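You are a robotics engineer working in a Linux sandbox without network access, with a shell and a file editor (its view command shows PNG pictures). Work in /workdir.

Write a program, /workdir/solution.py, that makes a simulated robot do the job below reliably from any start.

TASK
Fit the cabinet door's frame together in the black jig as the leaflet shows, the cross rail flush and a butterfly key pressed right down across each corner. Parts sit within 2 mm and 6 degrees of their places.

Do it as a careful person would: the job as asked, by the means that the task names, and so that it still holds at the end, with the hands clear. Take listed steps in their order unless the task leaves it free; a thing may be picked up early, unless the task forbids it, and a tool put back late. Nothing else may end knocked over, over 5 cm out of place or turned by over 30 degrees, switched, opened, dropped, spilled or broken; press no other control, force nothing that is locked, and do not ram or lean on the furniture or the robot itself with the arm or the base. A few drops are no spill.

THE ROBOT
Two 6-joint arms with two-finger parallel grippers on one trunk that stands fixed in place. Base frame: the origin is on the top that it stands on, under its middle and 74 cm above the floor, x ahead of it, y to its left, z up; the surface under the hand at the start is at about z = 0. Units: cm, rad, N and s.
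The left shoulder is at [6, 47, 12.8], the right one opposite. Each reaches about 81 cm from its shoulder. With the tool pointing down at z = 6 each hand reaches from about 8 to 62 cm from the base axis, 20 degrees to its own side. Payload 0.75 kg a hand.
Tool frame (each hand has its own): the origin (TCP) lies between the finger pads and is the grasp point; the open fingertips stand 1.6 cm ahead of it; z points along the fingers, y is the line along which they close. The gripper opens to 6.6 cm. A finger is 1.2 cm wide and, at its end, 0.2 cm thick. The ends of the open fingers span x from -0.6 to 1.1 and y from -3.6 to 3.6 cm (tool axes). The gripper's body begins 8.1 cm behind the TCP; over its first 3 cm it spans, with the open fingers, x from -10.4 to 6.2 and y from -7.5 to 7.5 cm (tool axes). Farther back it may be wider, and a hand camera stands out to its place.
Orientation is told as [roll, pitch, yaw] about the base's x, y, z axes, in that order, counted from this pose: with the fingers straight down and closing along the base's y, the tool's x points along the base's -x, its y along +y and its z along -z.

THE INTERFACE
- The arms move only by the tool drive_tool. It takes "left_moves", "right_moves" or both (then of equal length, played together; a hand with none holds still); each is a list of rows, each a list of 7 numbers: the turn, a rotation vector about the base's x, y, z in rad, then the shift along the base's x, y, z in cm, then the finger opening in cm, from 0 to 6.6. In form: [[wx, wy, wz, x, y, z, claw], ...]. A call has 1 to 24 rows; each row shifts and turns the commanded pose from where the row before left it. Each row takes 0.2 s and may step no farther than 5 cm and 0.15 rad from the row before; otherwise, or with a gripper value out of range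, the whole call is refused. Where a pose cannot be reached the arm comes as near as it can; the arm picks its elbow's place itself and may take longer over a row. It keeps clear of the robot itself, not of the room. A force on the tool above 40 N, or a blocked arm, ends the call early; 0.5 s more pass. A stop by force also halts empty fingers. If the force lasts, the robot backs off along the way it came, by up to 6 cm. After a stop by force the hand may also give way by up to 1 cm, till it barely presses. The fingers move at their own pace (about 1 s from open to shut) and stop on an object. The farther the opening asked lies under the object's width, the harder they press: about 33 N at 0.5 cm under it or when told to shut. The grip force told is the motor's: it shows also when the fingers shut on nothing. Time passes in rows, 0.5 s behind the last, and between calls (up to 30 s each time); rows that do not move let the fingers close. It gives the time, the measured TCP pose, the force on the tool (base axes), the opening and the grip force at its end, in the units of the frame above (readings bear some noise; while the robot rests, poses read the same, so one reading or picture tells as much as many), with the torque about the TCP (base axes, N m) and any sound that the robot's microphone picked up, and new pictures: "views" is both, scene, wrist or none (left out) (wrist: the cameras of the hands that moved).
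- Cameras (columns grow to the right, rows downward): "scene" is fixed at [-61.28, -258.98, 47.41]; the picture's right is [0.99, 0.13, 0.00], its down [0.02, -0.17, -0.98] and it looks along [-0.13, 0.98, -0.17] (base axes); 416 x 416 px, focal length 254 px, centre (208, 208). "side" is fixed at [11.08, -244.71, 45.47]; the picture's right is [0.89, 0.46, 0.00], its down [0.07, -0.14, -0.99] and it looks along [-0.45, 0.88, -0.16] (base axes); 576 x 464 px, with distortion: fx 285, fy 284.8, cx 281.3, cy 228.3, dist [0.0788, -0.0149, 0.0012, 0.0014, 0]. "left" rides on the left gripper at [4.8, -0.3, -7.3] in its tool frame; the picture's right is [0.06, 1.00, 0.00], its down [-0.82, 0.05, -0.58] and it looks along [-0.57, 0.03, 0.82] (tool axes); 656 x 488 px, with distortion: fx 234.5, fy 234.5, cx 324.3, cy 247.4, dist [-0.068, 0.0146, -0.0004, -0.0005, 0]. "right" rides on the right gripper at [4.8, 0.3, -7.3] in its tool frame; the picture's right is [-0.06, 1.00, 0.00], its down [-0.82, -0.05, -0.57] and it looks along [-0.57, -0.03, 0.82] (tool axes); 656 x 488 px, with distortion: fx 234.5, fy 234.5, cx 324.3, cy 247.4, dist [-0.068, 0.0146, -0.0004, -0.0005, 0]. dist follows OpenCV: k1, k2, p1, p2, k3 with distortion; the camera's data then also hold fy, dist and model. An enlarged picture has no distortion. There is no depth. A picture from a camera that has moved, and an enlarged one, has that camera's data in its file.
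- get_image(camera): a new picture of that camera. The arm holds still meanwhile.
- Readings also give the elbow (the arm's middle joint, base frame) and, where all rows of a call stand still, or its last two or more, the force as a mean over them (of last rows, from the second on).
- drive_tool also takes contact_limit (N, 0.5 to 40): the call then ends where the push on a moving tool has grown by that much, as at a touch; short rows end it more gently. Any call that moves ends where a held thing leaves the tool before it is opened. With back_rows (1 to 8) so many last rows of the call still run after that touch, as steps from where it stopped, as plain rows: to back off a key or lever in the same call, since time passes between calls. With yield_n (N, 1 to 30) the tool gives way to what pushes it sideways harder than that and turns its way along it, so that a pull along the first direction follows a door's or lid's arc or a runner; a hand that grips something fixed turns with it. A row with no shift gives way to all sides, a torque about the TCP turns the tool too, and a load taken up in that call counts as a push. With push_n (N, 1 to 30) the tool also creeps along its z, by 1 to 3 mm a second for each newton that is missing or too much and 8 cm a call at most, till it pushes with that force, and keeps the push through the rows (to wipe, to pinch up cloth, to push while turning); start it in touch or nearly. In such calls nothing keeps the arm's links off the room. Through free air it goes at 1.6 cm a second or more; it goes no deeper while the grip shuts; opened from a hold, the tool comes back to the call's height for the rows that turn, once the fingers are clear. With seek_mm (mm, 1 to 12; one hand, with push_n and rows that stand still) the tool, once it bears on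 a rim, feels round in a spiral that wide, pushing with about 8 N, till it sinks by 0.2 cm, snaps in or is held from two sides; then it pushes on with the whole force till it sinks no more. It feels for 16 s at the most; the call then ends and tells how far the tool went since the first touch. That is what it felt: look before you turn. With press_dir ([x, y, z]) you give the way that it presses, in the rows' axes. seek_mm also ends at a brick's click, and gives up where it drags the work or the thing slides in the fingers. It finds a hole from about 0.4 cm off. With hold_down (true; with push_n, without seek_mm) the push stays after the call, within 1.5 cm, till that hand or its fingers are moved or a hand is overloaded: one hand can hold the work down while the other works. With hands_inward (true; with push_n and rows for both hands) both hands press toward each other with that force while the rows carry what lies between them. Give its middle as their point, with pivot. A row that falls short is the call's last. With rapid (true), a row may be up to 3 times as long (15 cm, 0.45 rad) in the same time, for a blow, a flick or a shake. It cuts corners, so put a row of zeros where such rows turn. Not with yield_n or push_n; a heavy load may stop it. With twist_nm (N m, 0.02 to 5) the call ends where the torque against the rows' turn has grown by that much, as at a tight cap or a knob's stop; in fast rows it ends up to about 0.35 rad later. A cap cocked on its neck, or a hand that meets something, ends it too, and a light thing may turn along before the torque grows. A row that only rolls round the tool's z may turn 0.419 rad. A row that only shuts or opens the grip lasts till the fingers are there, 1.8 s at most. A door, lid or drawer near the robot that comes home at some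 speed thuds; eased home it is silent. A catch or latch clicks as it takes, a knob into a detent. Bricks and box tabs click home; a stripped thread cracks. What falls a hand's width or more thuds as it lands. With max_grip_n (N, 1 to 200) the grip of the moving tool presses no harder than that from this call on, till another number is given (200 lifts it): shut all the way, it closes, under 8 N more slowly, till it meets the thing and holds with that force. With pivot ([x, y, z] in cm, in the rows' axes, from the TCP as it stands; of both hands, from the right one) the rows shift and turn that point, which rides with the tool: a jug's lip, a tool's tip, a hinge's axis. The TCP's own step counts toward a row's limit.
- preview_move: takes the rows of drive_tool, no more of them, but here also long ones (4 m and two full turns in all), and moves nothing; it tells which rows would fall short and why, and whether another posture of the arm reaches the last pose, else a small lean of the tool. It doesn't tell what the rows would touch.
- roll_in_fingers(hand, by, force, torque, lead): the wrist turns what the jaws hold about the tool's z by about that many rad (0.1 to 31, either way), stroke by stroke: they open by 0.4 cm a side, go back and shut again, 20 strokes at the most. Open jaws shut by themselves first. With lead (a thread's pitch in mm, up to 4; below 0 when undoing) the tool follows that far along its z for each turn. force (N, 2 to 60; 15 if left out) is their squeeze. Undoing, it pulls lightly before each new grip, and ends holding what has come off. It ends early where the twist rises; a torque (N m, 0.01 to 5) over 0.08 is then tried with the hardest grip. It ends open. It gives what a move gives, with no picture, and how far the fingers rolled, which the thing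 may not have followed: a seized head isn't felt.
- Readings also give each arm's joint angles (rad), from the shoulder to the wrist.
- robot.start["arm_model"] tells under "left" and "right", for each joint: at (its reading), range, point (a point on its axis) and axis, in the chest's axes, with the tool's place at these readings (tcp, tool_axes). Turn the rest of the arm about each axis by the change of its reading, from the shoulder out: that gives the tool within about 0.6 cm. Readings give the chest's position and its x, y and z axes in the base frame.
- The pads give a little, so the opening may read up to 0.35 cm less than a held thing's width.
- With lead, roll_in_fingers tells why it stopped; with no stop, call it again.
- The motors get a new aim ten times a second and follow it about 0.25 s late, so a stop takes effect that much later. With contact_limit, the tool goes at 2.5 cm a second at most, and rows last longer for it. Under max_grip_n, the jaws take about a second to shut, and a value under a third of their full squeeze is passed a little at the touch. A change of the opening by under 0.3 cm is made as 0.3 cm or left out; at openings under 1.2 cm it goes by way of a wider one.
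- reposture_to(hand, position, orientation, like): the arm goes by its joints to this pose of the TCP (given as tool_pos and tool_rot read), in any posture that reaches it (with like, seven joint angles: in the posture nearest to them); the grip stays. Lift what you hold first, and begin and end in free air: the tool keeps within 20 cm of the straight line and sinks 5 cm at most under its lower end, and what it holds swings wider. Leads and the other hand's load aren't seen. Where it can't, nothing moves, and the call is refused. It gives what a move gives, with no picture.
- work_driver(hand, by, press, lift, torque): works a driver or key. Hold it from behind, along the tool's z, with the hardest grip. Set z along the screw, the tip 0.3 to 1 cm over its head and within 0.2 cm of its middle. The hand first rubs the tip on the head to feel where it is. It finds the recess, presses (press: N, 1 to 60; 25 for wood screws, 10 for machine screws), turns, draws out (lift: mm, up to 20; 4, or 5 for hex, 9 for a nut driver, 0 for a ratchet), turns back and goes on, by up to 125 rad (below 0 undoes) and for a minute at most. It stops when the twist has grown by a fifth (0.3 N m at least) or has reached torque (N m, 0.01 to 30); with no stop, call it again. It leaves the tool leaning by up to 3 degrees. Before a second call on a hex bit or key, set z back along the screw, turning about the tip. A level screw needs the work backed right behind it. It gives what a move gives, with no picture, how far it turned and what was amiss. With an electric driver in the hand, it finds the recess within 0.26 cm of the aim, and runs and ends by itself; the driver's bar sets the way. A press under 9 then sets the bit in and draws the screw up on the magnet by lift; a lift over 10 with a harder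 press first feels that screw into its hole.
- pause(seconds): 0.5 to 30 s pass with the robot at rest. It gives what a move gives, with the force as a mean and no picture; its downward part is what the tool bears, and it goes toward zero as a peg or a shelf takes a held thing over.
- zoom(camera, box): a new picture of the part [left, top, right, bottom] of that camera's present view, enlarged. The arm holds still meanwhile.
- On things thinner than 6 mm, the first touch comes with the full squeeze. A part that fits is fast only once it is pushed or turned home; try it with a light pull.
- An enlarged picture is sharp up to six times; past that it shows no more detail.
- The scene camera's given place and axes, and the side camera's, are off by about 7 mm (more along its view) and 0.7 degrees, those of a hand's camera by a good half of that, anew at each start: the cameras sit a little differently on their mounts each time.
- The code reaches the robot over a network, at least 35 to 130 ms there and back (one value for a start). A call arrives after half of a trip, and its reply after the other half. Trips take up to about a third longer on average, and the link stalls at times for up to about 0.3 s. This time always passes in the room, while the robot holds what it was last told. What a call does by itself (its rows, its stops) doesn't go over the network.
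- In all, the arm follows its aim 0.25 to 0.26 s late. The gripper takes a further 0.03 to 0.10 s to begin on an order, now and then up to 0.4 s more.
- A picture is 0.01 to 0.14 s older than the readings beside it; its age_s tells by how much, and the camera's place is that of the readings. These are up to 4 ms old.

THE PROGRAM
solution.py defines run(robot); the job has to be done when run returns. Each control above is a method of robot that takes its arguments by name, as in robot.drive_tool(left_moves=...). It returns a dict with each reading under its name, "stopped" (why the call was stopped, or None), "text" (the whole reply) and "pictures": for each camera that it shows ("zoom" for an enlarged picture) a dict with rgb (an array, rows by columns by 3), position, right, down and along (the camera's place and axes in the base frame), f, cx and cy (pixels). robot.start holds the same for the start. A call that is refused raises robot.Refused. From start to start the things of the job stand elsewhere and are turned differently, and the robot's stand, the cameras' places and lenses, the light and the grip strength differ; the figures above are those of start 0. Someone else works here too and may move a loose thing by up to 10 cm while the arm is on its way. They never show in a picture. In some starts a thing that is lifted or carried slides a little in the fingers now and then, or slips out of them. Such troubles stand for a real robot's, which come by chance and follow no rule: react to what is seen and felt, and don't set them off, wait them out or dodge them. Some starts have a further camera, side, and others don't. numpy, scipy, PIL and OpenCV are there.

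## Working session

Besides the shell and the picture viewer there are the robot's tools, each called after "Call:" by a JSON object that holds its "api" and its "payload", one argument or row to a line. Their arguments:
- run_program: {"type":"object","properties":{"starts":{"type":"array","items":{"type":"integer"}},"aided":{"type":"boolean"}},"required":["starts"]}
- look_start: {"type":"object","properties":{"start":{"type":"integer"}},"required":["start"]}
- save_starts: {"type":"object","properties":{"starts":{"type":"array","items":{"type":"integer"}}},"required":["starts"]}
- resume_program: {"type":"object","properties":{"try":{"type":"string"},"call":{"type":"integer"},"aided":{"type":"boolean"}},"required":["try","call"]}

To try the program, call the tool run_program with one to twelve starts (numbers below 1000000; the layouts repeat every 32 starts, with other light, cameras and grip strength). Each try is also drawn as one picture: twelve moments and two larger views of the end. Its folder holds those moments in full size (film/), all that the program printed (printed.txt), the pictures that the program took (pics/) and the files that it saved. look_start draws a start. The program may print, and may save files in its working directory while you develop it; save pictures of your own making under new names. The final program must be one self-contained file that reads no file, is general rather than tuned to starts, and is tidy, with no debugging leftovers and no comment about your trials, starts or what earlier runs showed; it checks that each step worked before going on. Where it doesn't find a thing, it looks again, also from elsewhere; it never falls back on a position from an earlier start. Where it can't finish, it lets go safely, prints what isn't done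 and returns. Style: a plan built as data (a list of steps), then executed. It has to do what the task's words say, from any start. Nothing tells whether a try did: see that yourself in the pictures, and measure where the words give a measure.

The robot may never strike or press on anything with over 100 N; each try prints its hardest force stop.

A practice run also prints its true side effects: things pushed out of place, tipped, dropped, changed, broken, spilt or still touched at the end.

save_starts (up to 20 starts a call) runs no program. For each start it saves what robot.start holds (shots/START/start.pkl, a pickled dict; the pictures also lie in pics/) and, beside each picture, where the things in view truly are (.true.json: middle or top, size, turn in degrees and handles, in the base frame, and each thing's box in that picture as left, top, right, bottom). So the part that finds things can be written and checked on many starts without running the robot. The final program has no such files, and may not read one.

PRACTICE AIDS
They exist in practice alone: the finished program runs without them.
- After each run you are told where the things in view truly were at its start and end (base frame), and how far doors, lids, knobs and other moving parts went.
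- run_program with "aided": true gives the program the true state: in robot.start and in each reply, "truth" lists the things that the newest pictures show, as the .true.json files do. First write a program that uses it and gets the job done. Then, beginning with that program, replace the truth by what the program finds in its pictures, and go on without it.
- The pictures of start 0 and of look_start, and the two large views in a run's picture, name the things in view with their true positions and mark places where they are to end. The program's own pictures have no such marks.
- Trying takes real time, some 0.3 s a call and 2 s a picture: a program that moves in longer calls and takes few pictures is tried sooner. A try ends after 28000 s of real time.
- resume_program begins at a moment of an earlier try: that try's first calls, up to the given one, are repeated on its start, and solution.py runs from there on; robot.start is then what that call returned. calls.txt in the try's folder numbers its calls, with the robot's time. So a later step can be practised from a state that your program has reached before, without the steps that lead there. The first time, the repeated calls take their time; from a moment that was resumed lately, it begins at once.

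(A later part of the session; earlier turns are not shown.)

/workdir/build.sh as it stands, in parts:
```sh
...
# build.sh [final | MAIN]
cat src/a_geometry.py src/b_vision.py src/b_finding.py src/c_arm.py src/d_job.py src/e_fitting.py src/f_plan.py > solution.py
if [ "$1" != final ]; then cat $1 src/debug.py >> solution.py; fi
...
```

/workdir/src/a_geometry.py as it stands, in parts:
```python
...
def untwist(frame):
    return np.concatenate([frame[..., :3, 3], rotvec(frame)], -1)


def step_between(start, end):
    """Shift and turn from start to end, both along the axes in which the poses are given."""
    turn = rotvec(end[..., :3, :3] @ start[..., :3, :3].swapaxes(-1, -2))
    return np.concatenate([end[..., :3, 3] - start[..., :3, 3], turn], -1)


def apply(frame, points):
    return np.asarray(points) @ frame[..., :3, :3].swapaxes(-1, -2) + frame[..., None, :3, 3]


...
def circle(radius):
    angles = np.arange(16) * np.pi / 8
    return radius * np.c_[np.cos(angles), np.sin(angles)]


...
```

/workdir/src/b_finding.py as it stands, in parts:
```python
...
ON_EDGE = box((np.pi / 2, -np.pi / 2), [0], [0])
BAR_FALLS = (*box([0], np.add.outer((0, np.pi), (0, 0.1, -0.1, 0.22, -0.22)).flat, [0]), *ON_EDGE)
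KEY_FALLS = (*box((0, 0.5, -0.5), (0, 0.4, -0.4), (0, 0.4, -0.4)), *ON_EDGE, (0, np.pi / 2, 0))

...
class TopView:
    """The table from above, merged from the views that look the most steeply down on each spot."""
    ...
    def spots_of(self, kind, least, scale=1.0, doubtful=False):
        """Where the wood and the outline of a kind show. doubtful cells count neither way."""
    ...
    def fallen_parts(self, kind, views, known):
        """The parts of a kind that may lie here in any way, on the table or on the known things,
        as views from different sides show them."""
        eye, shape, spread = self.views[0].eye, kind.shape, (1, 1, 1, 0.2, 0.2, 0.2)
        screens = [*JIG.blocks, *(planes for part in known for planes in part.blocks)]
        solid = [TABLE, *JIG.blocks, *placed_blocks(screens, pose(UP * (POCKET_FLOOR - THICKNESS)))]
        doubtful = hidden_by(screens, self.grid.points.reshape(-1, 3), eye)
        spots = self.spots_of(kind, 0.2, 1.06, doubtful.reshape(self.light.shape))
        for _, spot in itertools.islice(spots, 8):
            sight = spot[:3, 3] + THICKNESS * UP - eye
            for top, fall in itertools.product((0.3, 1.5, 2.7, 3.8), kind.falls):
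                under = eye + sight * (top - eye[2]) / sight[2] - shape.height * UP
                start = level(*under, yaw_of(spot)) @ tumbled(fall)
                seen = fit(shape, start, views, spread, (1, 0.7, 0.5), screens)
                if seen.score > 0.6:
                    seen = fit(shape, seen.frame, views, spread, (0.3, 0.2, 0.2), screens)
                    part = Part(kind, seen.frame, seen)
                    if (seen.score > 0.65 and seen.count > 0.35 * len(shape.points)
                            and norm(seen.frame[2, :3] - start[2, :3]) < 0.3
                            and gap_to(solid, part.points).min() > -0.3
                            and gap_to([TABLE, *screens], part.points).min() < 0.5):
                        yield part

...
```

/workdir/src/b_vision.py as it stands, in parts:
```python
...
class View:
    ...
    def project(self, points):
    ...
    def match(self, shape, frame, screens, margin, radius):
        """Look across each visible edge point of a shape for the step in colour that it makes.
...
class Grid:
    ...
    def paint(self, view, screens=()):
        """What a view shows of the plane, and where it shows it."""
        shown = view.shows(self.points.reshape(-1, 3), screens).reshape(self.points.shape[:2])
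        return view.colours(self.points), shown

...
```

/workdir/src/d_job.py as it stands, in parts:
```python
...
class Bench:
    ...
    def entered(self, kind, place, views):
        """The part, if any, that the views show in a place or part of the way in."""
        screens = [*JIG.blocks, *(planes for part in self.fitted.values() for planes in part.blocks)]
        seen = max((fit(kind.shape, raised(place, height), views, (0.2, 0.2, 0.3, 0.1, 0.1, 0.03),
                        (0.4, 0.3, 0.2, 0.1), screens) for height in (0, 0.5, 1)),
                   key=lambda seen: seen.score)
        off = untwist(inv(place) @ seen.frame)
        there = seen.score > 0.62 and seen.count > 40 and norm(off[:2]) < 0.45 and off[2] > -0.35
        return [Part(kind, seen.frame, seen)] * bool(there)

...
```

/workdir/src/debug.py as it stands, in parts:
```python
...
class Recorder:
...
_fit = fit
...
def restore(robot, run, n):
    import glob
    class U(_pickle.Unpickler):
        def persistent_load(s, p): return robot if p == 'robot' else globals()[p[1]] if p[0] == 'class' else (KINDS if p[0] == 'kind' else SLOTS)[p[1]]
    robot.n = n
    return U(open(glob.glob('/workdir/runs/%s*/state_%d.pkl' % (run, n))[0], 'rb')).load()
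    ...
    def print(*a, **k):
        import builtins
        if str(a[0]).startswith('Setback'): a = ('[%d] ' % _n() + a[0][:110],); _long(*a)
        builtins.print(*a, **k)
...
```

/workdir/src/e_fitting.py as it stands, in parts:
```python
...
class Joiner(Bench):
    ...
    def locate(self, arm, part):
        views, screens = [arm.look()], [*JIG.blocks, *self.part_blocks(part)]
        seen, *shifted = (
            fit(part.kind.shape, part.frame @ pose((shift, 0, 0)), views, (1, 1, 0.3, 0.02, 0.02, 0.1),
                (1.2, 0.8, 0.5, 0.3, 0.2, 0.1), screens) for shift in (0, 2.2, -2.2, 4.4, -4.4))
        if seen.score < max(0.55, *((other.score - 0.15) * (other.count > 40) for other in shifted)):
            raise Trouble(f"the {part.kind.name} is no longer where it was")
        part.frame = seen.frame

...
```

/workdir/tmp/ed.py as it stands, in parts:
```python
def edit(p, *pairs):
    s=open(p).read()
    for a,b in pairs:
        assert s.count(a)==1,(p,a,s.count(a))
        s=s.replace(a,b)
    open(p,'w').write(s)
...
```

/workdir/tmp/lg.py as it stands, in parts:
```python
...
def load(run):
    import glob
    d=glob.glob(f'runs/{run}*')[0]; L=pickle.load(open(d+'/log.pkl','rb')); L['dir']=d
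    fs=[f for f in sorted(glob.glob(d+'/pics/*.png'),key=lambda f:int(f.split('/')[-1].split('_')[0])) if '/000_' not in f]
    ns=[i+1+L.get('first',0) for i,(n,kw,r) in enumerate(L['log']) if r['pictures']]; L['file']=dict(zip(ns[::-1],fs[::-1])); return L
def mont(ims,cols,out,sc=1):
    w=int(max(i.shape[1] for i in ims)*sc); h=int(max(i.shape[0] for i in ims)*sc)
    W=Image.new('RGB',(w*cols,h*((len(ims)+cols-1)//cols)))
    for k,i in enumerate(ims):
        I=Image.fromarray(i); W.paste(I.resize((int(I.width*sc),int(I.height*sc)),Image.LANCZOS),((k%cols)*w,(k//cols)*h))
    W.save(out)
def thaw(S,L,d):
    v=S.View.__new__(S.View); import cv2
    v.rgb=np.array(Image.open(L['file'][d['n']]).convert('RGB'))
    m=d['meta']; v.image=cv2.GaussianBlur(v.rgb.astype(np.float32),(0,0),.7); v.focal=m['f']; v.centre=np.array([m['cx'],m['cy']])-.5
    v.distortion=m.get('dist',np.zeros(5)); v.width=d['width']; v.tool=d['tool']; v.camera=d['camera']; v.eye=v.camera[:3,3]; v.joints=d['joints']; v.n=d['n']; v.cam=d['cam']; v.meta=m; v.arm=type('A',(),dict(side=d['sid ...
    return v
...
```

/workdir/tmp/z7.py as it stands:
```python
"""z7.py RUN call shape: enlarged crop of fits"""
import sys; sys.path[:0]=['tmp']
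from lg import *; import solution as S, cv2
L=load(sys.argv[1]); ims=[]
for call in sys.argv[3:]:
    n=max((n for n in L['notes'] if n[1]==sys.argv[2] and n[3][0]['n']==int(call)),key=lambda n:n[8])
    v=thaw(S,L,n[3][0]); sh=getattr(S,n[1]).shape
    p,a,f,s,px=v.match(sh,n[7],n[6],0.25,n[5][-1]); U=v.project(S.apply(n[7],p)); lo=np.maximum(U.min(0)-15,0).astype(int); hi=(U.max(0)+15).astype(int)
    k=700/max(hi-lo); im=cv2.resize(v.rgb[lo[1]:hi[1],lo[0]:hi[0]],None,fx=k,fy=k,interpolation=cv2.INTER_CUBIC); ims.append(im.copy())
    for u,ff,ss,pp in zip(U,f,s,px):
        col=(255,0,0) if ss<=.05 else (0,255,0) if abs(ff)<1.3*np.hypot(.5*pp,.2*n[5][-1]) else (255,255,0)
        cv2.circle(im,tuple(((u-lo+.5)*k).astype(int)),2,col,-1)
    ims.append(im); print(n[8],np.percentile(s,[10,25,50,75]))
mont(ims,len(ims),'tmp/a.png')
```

```bash
cd /workdir; python tmp/z7.py 056_start31 KEY 599; python tmp/c5.py 056_start31:589 && cp tmp/a.png tmp/b.png; python tmp/z7.py 056_start31 KEY 599
```

```text
0.5 [0.008 0.022 0.079 0.356]
[(0.82, [-7.0, -10.0]), (0.77, [9.0, -9.0]), (0.74, [-16.0, -35.0]), (0.72, [10.0, -52.0]), (0.7, [-2.0, -34.0]), (0.64, [-4.0, -13.0]), (0.64, [6.0, -52.0]), (0.62, [4.0, -13.0])]
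0.5 [ -1.5 -34.5  -1.6] [-0.02 -0.    1.  ] 0.99 140
0.5 [ -1.7 -34.4  -1.7] [0.01 0.13 0.99] 0.99 140
0.5 [ -1.7 -34.4  -1.7] [-0.03  0.14  0.99] 0.99 140
0.5 [ -1.8 -34.3  -1.6] [0.01 0.16 0.99] 0.99 140
0.2 [ -1.5 -34.4  -1.6] [ 0.01 -0.    1.  ] 0.96 235
0.2 [ -1.5 -34.4  -1.6] [ 0.01 -0.    1.  ] 0.96 235
0.2 [ -1.5 -34.4  -1.6] [ 0.01 -0.    1.  ] 0.96 235
0.2 [ -1.5 -34.4  -1.6] [ 0.01 -0.    1.  ] 0.96 235
0.5 [0.008 0.022 0.079 0.356]
```

View /workdir/tmp/a.png

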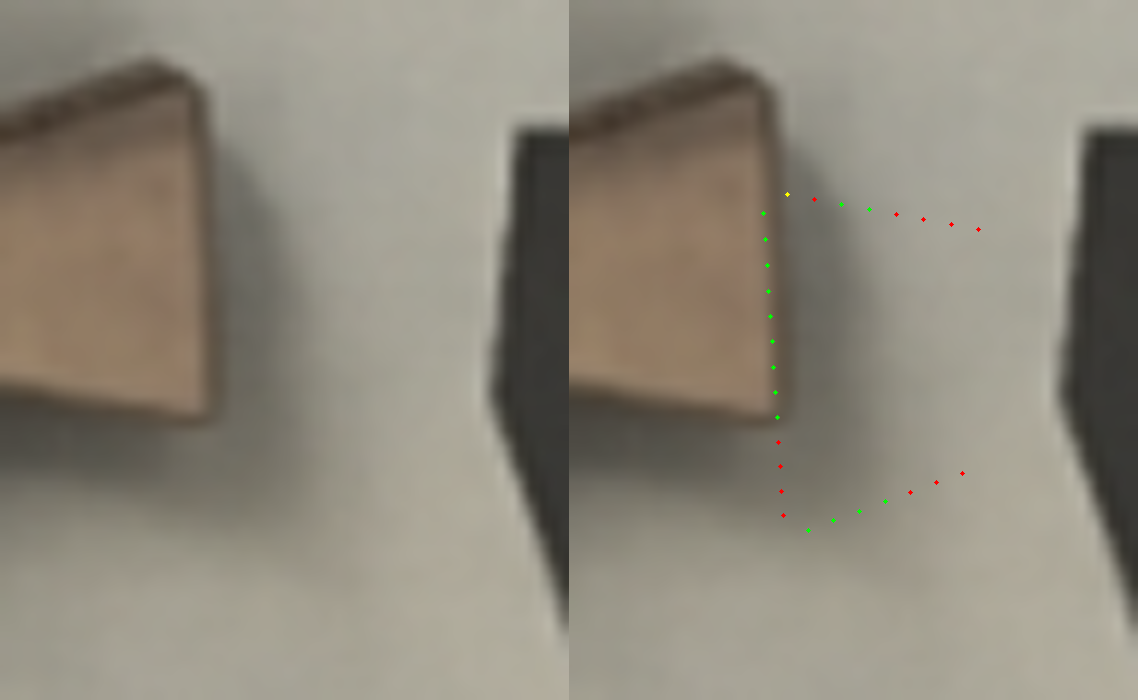

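```bash
cd /workdir; cat > tmp/z8.py <<'E'
import sys; sys.path[:0]=['tmp']
from lg import *; import solution as S, cv2
L=load(sys.argv[1]); ims=[]
for call in sys.argv[3:]:
    N=[n for n in L['notes'] if n[1]==sys.argv[2] and n[3][0]['n']==int(call)]
    print([(round(n[8],2),n[9]) for n in N]); n=N[0]
    v=thaw(S,L,n[3][0]); sh=getattr(S,n[1]).shape
    print(S.untwist(S.inv(n[2])@n[7]))
    for fr in (n[2],n[7]):
        p,a,f,s,px=v.match(sh,fr,n[6],0.25,n[5][-1]); U=v.project(S.apply(fr,p)); 
        if fr is n[2]: lo=np.maximum(U.min(0)-45,0).astype(int); hi=(U.max(0)+45).astype(int)
        k=700/max(hi-lo); im=cv2.resize(v.rgb[lo[1]:hi[1],lo[0]:hi[0]],None,fx=k,fy=k,interpolation=cv2.INTER_CUBIC)
        for u,ff,ss,pp in zip(U,f,s,px):
            col=(255,0,0) if ss<=.05 else (0,255,0) if abs(ff)<1.3*np.hypot(.5*pp,.2*n[5][-1]) else (255,255,0)
            cv2.circle(im,tuple(((u-lo+.5)*k).astype(int)),2,col,-1)
        ims.append(im)
mont(ims,2,'tmp/a.png')
E
python tmp/z8.py 056_start31 KEY 599
```

```text
[(np.float64(0.49), 70), (np.float64(0.5), 28), (np.float64(0.41), 32), (np.float64(0.0), 7), (np.float64(0.0), 4)]
[-0.02  -0.022 -0.122 -0.003 -0.001  0.004]
```

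View /workdir/tmp/a.png

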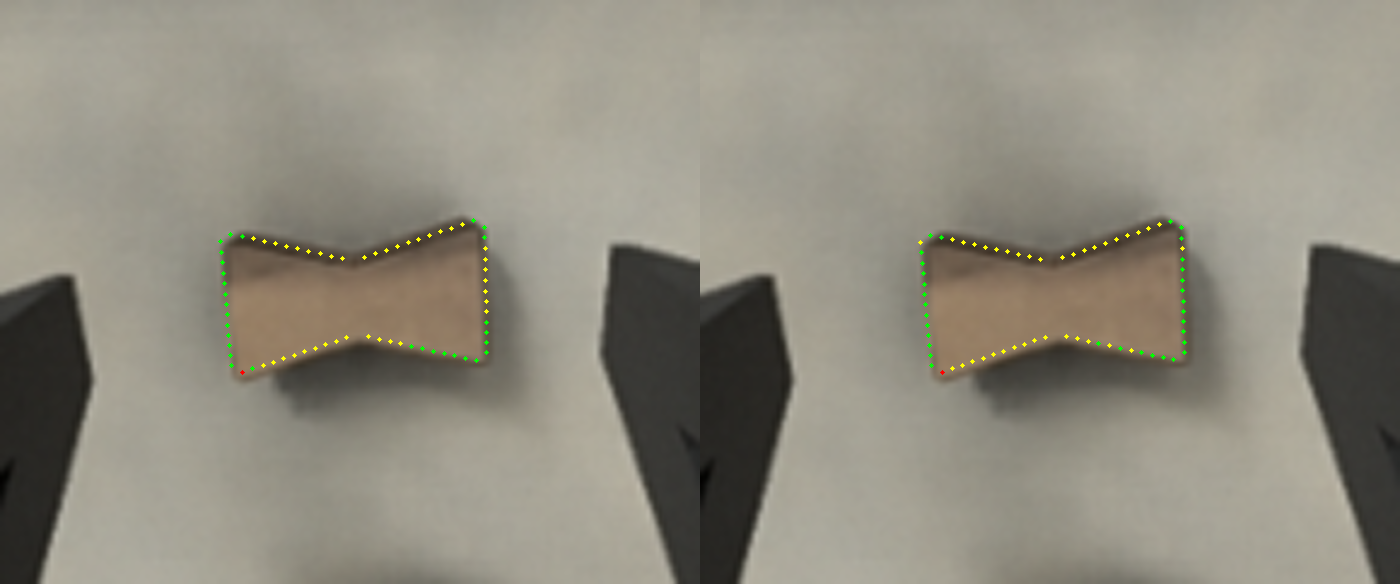

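```bash
cd /workdir; cat tmp/s5.py tmp/lg.py; ls runs | tr '\n' ' '; nproc
```

```text
import sys,glob; sys.path[:0]=['tmp']
from lg import *
for d in sorted(glob.glob('runs/*')):
    if int(d[5:8])<46 or not glob.glob(d+'/log.pkl'): continue
    N=[n for n in load(d[5:])['notes'] if tuple(n[4])==(1,1,0.3,0.02,0.02,0.1)]
    if len(N)%5: print(d,'odd'); continue
    for i in range(0,len(N),5):
        s=N[i][8]; o=max(n[8]*(n[9]>40) for n in N[i+1:i+5])
        if s<0.7 or s<o-0.08: print(d[5:],N[i][3][0]['n'],N[i][1],'%.2f/%d other %.2f'%(s,N[i][9],o),'FAIL' if s<max(.65,o-.15) else '')
import pickle,sys,numpy as np
sys.path.insert(0,'.')
from PIL import Image
np.set_printoptions(precision=3,suppress=True,linewidth=200)
def load(run):
    import glob
    d=glob.glob(f'runs/{run}*')[0]; L=pickle.load(open(d+'/log.pkl','rb')); L['dir']=d
    fs=[f for f in sorted(glob.glob(d+'/pics/*.png'),key=lambda f:int(f.split('/')[-1].split('_')[0])) if '/000_' not in f]
    ns=[i+1+L.get('first',0) for i,(n,kw,r) in enumerate(L['log']) if r['pictures']]; L['file']=dict(zip(ns[::-1],fs[::-1])); return L
def mont(ims,cols,out,sc=1):
    w=int(max(i.shape[1] for i in ims)*sc); h=int(max(i.shape[0] for i in ims)*sc)
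    W=Image.new('RGB',(w*cols,h*((len(ims)+cols-1)//cols)))
    for k,i in enumerate(ims):
        I=Image.fromarray(i); W.paste(I.resize((int(I.width*sc),int(I.height*sc)),Image.LANCZOS),((k%cols)*w,(k//cols)*h))
    W.save(out)
def thaw(S,L,d):
    v=S.View.__new__(S.View); import cv2
    v.rgb=np.array(Image.open(L['file'][d['n']]).convert('RGB'))
    m=d['meta']; v.image=cv2.GaussianBlur(v.rgb.astype(np.float32),(0,0),.7); v.focal=m['f']; v.centre=np.array([m['cx'],m['cy']])-.5
    v.distortion=m.get('dist',np.zeros(5)); v.width=d['width']; v.tool=d['tool']; v.camera=d['camera']; v.eye=v.camera[:3,3]; v.joints=d['joints']; v.n=d['n']; v.cam=d['cam']; v.meta=m; v.arm=type('A',(),dict(side=d['side']))
    return v
def truths(L):
    th={}
    for r in [L['start']]+[r for _,_,r in L['log']]:
        t=r.get('truth')
        if not t: continue
        for x in (t['things'] if isinstance(t,dict) and 'things' in t else t): th[(x['name'],tuple(x['centre']))]=x
    return list(th.values())
def draw(S,v,shape,frame,screens=(),im=None,col=(0,255,0)):
    import cv2
    im=v.rgb.copy() if im is None else im
    p,a,f,_,_=shape.edges_from(S.apply(S.inv(frame),v.eye)[0],frame[2,:3]); P=S.apply(frame,p[f]); P=P[v.shows(P,screens)]
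    for u in v.project(P): cv2.circle(im,tuple(np.round(u*16).astype(int)),12,col,-1,cv2.LINE_AA,4)
    return im
003_start0 004_start0 005_start0 006_start0 007_start0 008_start0 009_start0 009_start2 010_start0 011_start0 012_start0 012_start2 013_start3 014_start16 015_start12 015_start14 015_start19 015_start20 015_start22 015_start27 015_start28 015_start29 015_start7 015_start9 016_start0 017_start0 018_start0 019_start0 020_start0 021_start0 022_start0 023_start0 024_start0 025_start0 026_start0 027_start0 028_start0 029_start0 030_start0 031_start0 032_start0 033_start0 034_start0 034_start1 034_start2 035_start0 036_start1 037_start0 037_start1 037_start2 038_start0 038_start12 038_start14 038_start2 039_start0 039_start12 039_start14 039_start2 040_start3 040_start4 040_start5 040_start6 040_start7 040_start8 041_start5 042_start7 043_start10 043_start11 043_start13 043_start14 043_start7 043_start9 044_start7 045_start7 046_start13 046_start2 046_start7 046_start9 047_start15 047_start16 047_start17 047_start18 047_start19 047_start7 048_start20 048_start21 048_start22 048_start23 048_start24 048_start25 049_start24 050_start24 051_start26 051_start27 051_start28 051_start29 051_start30 051_start31 052_start31 053_start27 054_start10 054_start12 054_start3 054_start6 055_start10 055_start14 055_start3 055_start5 056_start31 2
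```

```bash
cd /workdir; cat > tmp/s6.py <<'E'
import sys,glob,pickle; sys.path[:0]=['tmp']
from lg import *; import solution as S
out=[]
for d in sorted(glob.glob('runs/*')):
    if int(d[5:8])<47 or not glob.glob(d+'/log.pkl'): continue
    L=load(d[5:]); N=[n for n in L['notes'] if tuple(n[4])==(1,1,0.3,0.02,0.02,0.1)]
    if len(N)%5: continue
    for i in range(0,len(N),5):
        n=N[i]
        try: v=thaw(S,L,n[3][0])
        except KeyError: continue
        sh=getattr(S,n[1]).shape; row=[]
        for radii in ((1.2,.8,.5,.3,.2,.1),(1.2,.8,.5,.3,.2,.2)):
            F=[S._fit(sh,m[2],[v],n[4],radii,n[6]) for m in N[i:i+5]]
            row.append((F[0].score,F[0].count,max(f.score*(f.count>40) for f in F[1:]),F[0].frame))
        out.append((d[5:],n[3][0]['n'],n[1],row,S.norm(S.step_between(n[2],row[0][3])[:2])))
pickle.dump(out,open('tmp/s6.pkl','wb'))
for k in ('RAIL','SIDE','CROSS','KEY'):
    R=[o for o in out if o[2]==k]
    for j in (0,1): print(k,len(R),np.percentile([o[3][j][0] for o in R],[0,1,3,10,50]))
    print(' diff',np.percentile([abs(S.step_between(o[3][0][3],o[3][1][3])[:3]).max() for o in R],[50,90,99,100]))
for o in out:
    if any(r[0]<.7 or r[0]<r[2]-.1 for r in o[3]): print(o[0],o[1],o[2],*['%.2f/%d o%.2f |'%r[:3] for r in o[3]],'moved %.1f'%o[4])
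E
timeout 560 python tmp/s6.py
```

```text
RAIL 187 [0.066 0.155 0.765 0.88  1.   ]
RAIL 187 [0.078 0.159 0.785 0.912 1.   ]
 diff [0.002 0.008 0.067 0.109]
SIDE 200 [0.129 0.272 0.883 0.942 1.   ]
SIDE 200 [0.149 0.282 0.895 0.944 1.   ]
 diff [0.002 0.004 0.016 1.   ]
CROSS 141 [0.385 0.653 0.68  0.748 0.853]
CROSS 141 [0.484 0.728 0.769 0.811 0.905]
 diff [0.011 0.031 0.078 0.18 ]
KEY 210 [0.    0.382 0.762 0.902 0.973]
KEY 210 [0.    0.435 0.881 0.951 0.992]
 diff [0.008 0.024 0.046 0.101]
047_start17 300 SIDE 0.21/212 o0.24 | 0.21/212 o0.23 | moved 0.9
047_start19 568 KEY 0.00/70 o0.00 | 0.00/70 o0.00 | moved 0.2
048_start20 187 RAIL 0.15/244 o0.19 | 0.15/244 o0.20 | moved 1.0
048_start21 155 SIDE 0.27/198 o0.41 | 0.28/198 o0.41 | moved 0.5
048_start24 123 RAIL 0.07/258 o0.16 | 0.08/258 o0.16 | moved 1.0
048_start25 203 SIDE 0.13/202 o0.13 | 0.15/202 o0.16 | moved 0.5
051_start29 74 RAIL 0.16/244 o0.16 | 0.16/244 o0.19 | moved 0.1
051_start30 296 CROSS 0.68/237 o0.57 | 0.83/237 o0.69 | moved 0.3
051_start30 471 KEY 0.37/70 o0.21 | 0.40/70 o0.21 | moved 0.9
051_start30 655 KEY 0.35/122 o0.35 | 0.41/122 o0.37 | moved 0.1
051_start31 581 KEY 0.66/70 o0.33 | 0.90/70 o0.33 | moved 0.4
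053_start27 359 CROSS 0.68/294 o0.67 | 0.77/294 o0.69 | moved 0.0
054_start10 899 CROSS 0.38/213 o0.58 | 0.48/213 o0.62 | moved 0.4
054_start12 75 RAIL 0.23/305 o0.24 | 0.28/305 o0.26 | moved 0.5
054_start6 240 RAIL 0.41/231 o0.58 | 0.41/231 o0.58 | moved 0.1
054_start6 735 CROSS 0.67/294 o0.56 | 0.88/294 o0.63 | moved 0.1
055_start3 532 CROSS 0.65/133 o0.62 | 0.76/133 o0.63 | moved 0.6
055_start3 614 CROSS 0.66/346 o0.54 | 0.74/346 o0.57 | moved 0.1
056_start31 599 KEY 0.49/70 o0.00 | 0.69/70 o0.00 | moved 0.0
```

```bash
cd /workdir; cat > tmp/c6.py <<'E'
import sys,glob,time; sys.path[:0]=['tmp']
from lg import *; import solution as S, cv2, itertools
class R: pass
run,call=sys.argv[1].split(':'); call=int(call); L=load(run)
st=sorted(int(f.split('_')[-1][:-4]) for f in glob.glob(L['dir']+'/state_*.pkl')); n0=max(s for s in st if s<call-1)
j,kind,spot,yaw=S.restore(R(),run,n0)
N=[n for n in L['notes'] if n[1]=='JIG' and n0<n[3][0]['n']<=call]
vs=[thaw(S,L,n[3][0]) for n in N[:2]]
top=S.TopView(vs[:1],spot-24,spot+24)
print([(round(float(s),2),f[:2,3].round().tolist()) for s,f in itertools.islice(top.spots_of(kind,0.2,1.06),30)])
lk=np.clip(top.red / 0.3, 0, 1) * (top.light < 0.05) * (top.red < 0.6)
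col=top.grid.paint(vs[0])[0].astype(np.uint8)
mont([col,np.dstack([(lk*255).astype(np.uint8)]*3)],2,'tmp/a.png',2.4)
E
python tmp/c6.py 056_start31:589
```

```text
[(0.82, [-7.0, -10.0]), (0.77, [9.0, -9.0]), (0.74, [-16.0, -35.0]), (0.72, [10.0, -52.0]), (0.7, [-2.0, -34.0]), (0.64, [-4.0, -13.0]), (0.64, [6.0, -52.0]), (0.62, [4.0, -13.0]), (0.56, [1.0, -13.0]), (0.53, [-13.0, -30.0]), (0.37, [-8.0, -12.0]), (0.33, [9.0, -15.0]), (0.3, [-9.0, -15.0]), (0.29, [2.0, -52.0]), (0.26, [-17.0, -54.0]), (0.26, [7.0, -13.0]), (0.24, [-5.0, -53.0]), (0.23, [-7.0, -15.0]), (0.23, [6.0, -15.0]), (0.23, [4.0, -51.0]), (0.22, [11.0, -8.0]), (0.21, [-2.0, -53.0]), (0.2, [-1.0, -14.0])]
```

View /workdir/tmp/a.png

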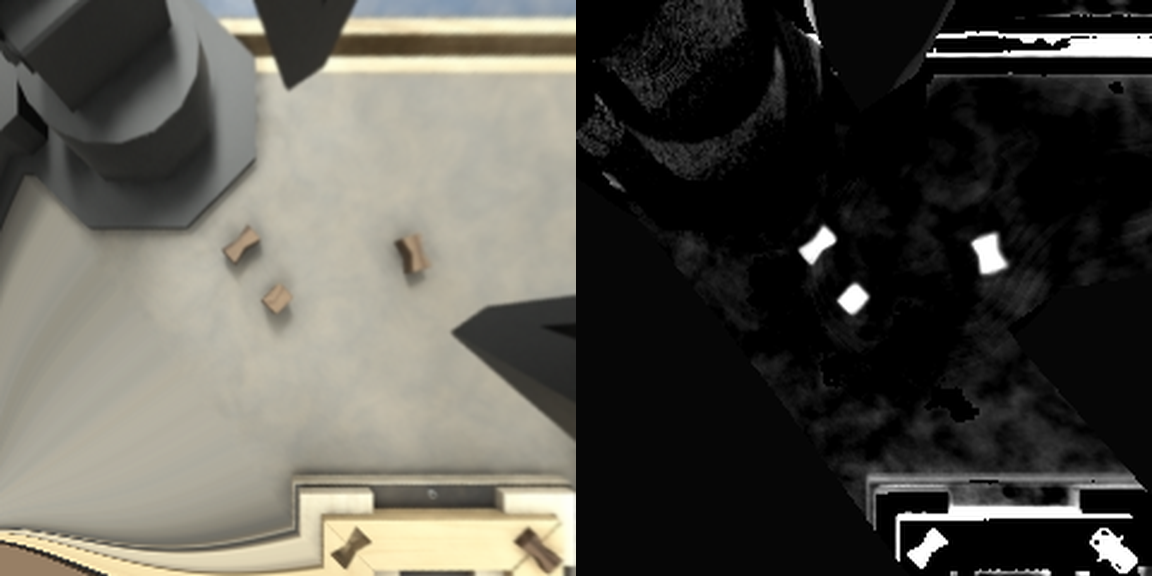

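```bash
cd /workdir; cp -r src tmp/src_056; cat > tmp/e1.py <<'E'
import sys; sys.path[:0]=['tmp']
from ed import *
edit('src/b_finding.py',(", *ON_EDGE, (0, np.pi / 2, 0))",", *ON_EDGE)"))
edit('src/d_job.py',("seen.score > 0.62 and","seen.score > 0.65 and"))
edit('src/e_fitting.py',("(1.2, 0.8, 0.5, 0.3, 0.2, 0.1), screens) for shift","(1.2, 0.8, 0.5, 0.3, 0.2, 0.2), screens) for shift"),("max(0.55,","max(0.58,"))
E
python tmp/e1.py; ./build.sh final; awk 'length>100{print FILENAME":"FNR": "$0}' src/[a-f]_*.py; grep -h "entered" runs/04[6-9]*/long.txt runs/05*/long.txt | grep True | awk '{m=0; for(i=1;i<=NF;i++) if($i ~ /^[KCRS][01]\./){s=substr($i,2,4)+0; if(s>m)m=s}; print m, $3}' | sort -n | head -8
```

```text
src/b_finding.py:99:         red, green, blue = np.log((colours + 10) / (table + 10.0)).astype(np.float32).transpose(2, 0, 1)
src/b_vision.py:36:         return cv2.remap(self.image, pixels, None, cv2.INTER_LINEAR, borderMode=cv2.BORDER_REPLICATE)
src/b_vision.py:135:         corners = [np.round((outline @ turn.T + size) * 16).astype(np.int32) for outline in outlines]
src/b_vision.py:149:         board = grid.stencil([rectangle((-11.3, 11.3), (-14.8, 14.8))], yaw, 21, scale) * (1 - stops)
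src/c_arm.py:96:         seed[..., 0], seed[..., 5] = self.sense * bearing, self.sense * wrap(bearing - yaw_of(targets))
src/c_arm.py:126:                                       np.array(reply[self.side + "_joint angles"])[[0, 1, 3, 4, 5, 6]])
src/c_arm.py:271:         wrists = self.shoulder + radius[:, None] * np.c_[np.cos(bearing), np.sin(bearing), 0 * share]
src/d_job.py:168:             for x, y in ((49, 8), (29, 8), (10, 12), (10, 28), (29, 33), (49, 33), (49, 60), (29, 60),
src/d_job.py:177:         upset = [part for part in self.loose if tilt_of(part.frame) > 0.7 and part is not self.handled]
src/d_job.py:199:         screens = [*JIG.blocks, *(planes for part in self.fitted.values() for planes in part.blocks)]
src/d_job.py:321:     Slot("near left key", KEY, level(-KEY_X, KEY_Y, POCKET_FLOOR, np.pi / 4), (NEAR_RAIL, LEFT_SIDE)),
src/d_job.py:322:     Slot("far right key", KEY, level(KEY_X, -KEY_Y, POCKET_FLOOR, np.pi / 4), (FAR_RAIL, RIGHT_SIDE)),
src/d_job.py:323:     Slot("near right key", KEY, level(-KEY_X, -KEY_Y, POCKET_FLOOR, -np.pi / 4), (NEAR_RAIL, RIGHT_SIDE)),
src/e_fitting.py:18:             fit(part.kind.shape, part.frame @ pose((shift, 0, 0)), views, (1, 1, 0.3, 0.02, 0.02, 0.1),
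src/e_fitting.py:20:         if seen.score < max(0.58, *((other.score - 0.15) * (other.count > 40) for other in shifted)):
src/e_fitting.py:81:             seen = fit(part.kind.shape, jig @ part.frame, views, (0.1, 0.1, 0.05, 0.003, 0.003, 0.005),
src/e_fitting.py:115:                 arm.creep(miss, 1.2 * arm.give * (arm.push < 10), min(0.25 + 0.04 * stalls, 0.6) * wiggle)
src/e_fitting.py:221:             slots = [slot for slot in self.fitted if slot in (*slots, *shown) and slot not in confirmed]
0.64 cross
0.64 cross
0.68 cross
0.69 cross
0.7 cross
0.71 cross
0.75 cross
0.76 cross
```

```bash
cd /workdir; grep "entered cross" runs/04[6-9]*/long.txt runs/05*/long.txt | awk '{m=0; for(i=1;i<=NF;i++) if($i ~ /^[KCRS][01]\./){s=substr($i,2,4)+0; if(s>m)m=s}; print m, $0}' | sort -n | cut -c1-170 | tail -42 | head -24; echo; grep "entered butt" runs/04[6-9]*/long.txt runs/05*/long.txt | awk '{m=0; for(i=1;i<=NF;i++) if($i ~ /^[KCRS][01]\./){s=substr($i,2,4)+0; if(s>m)m=s}; if (m>0.55&&m<0.8) print m, $0}' | sort -n | cut -c1-170
```

```text
0.64 runs/054_start10/long.txt:  [895] entered cross rail C0.64/488 C0.45/588 C0.39/588 -0.15 0.08 -0.08 -0.03 0.11 0.01 True
0.68 runs/050_start24/long.txt:  [489] entered cross rail C0.59/294 C0.65/294 C0.68/242 0.03 0.04 -0.02 0.01 -0.06 0.00 True
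0.69 runs/054_start12/long.txt:  [725] entered cross rail C0.69/588 C0.69/588 C0.32/588 0.31 -0.09 0.12 0.07 -0.01 -0.02 True
0.7 runs/047_start19/long.txt:  [398] entered cross rail C0.69/244 C0.70/261 C0.59/242 0.04 -0.09 0.05 -0.01 0.01 -0.01 True
0.71 runs/051_start27/long.txt:  [340] entered cross rail C0.71/219 C0.71/219 C0.71/224 0.28 0.01 0.73 -0.00 -0.07 0.01 True
0.73 runs/051_start27/long.txt:  [709] entered cross rail C0.73/414 C0.56/588 C0.60/588 0.14 0.89 -0.39 0.35 0.01 0.01 False
0.75 runs/048_start24/long.txt:  [378] entered cross rail C0.66/274 C0.75/286 C0.73/285 -0.06 -0.04 0.56 0.08 0.06 0.01 True
0.76 runs/046_start9/long.txt:  [386] entered cross rail C0.76/279 C0.73/294 C0.56/243 0.08 -0.07 -0.09 0.01 -0.02 -0.00 True
0.76 runs/048_start25/long.txt:  [456] entered cross rail C0.76/242 C0.76/242 C0.68/251 -0.06 0.02 -0.09 0.01 -0.05 -0.00 True
0.76 runs/054_start6/long.txt:  [959] entered cross rail C0.68/240 C0.67/242 C0.76/248 -0.06 0.11 0.03 0.03 -0.04 -0.01 True
0.77 runs/047_start18/long.txt:  [278] entered cross rail C0.77/244 C0.75/271 C0.75/256 0.07 -0.03 -0.02 0.01 -0.02 -0.01 True
0.78 runs/048_start23/long.txt:  [386] entered cross rail C0.75/244 C0.72/244 C0.78/214 -0.18 0.37 -0.06 0.16 -0.01 -0.01 True
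0.78 runs/051_start30/long.txt:  [360] entered cross rail C0.74/243 C0.78/270 C0.67/246 0.04 -0.02 0.07 0.02 -0.01 -0.00 True
0.78 runs/051_start31/long.txt:  [317] entered cross rail C0.78/242 C0.78/242 C0.74/250 0.07 -0.21 -0.06 -0.10 0.04 -0.00 True
0.79 runs/047_start15/long.txt:  [315] entered cross rail C0.77/203 C0.79/226 C0.76/248 0.21 -0.06 -0.19 0.03 -0.01 -0.00 True
0.8 runs/055_start5/long.txt:  [834] entered cross rail C0.77/244 C0.72/256 C0.80/269 -0.24 -0.18 0.01 -0.09 -0.01 -0.01 True
0.82 runs/051_start26/long.txt:  [308] entered cross rail C0.81/242 C0.79/243 C0.82/257 0.05 0.09 -0.03 0.03 -0.02 -0.01 True
0.82 runs/054_start12/long.txt:  [764] entered cross rail C0.81/242 C0.81/242 C0.82/252 -0.03 -0.29 0.09 -0.16 0.01 -0.00 True
0.83 runs/047_start7/long.txt:  [389] entered cross rail C0.79/260 C0.82/266 C0.83/266 -0.22 -0.01 -0.05 -0.01 -0.01 -0.01 True
0.83 runs/055_start10/long.txt:  [808] entered cross rail C0.83/294 C0.82/294 C0.82/294 -0.04 -0.23 0.03 -0.13 -0.00 0.01 True
0.84 runs/046_start13/long.txt:  [309] entered cross rail C0.83/242 C0.83/246 C0.84/266 -0.25 -0.03 -0.14 0.01 0.01 0.00 True
0.84 runs/046_start2/long.txt:  [379] entered cross rail C0.84/239 C0.77/272 C0.79/270 -0.02 -0.07 -0.01 -0.03 0.03 -0.00 True
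0.84 runs/047_start17/long.txt:  [672] entered cross rail C0.83/246 C0.84/257 C0.64/246 -0.04 -0.05 0.13 0.02 -0.00 0.00 True
0.84 runs/051_start29/long.txt:  [363] entered cross rail C0.79/242 C0.81/242 C0.84/256 0.00 0.23 0.07 0.12 0.01 -0.00 True

0.56 runs/056_start31/long.txt:  [595] entered butterfly key K0.56/156 K0.37/164 K0.54/197 -0.02 -0.18 -0.25 -0.01 -0.07 -0.00 False
0.57 runs/056_start31/long.txt:  [589] entered butterfly key K0.57/86 K0.38/66 K0.14/110 -0.11 0.09 -0.16 0.05 0.14 -0.01 False
0.61 runs/056_start31/long.txt:  [648] entered butterfly key K0.61/147 K0.30/165 K0.30/183 -0.02 0.08 -0.56 -0.03 -0.00 0.01 False
0.62 runs/056_start31/long.txt:  [589] entered butterfly key K0.62/81 K0.17/103 K0.08/115 0.06 -0.03 -0.32 -0.03 0.02 0.00 False
```

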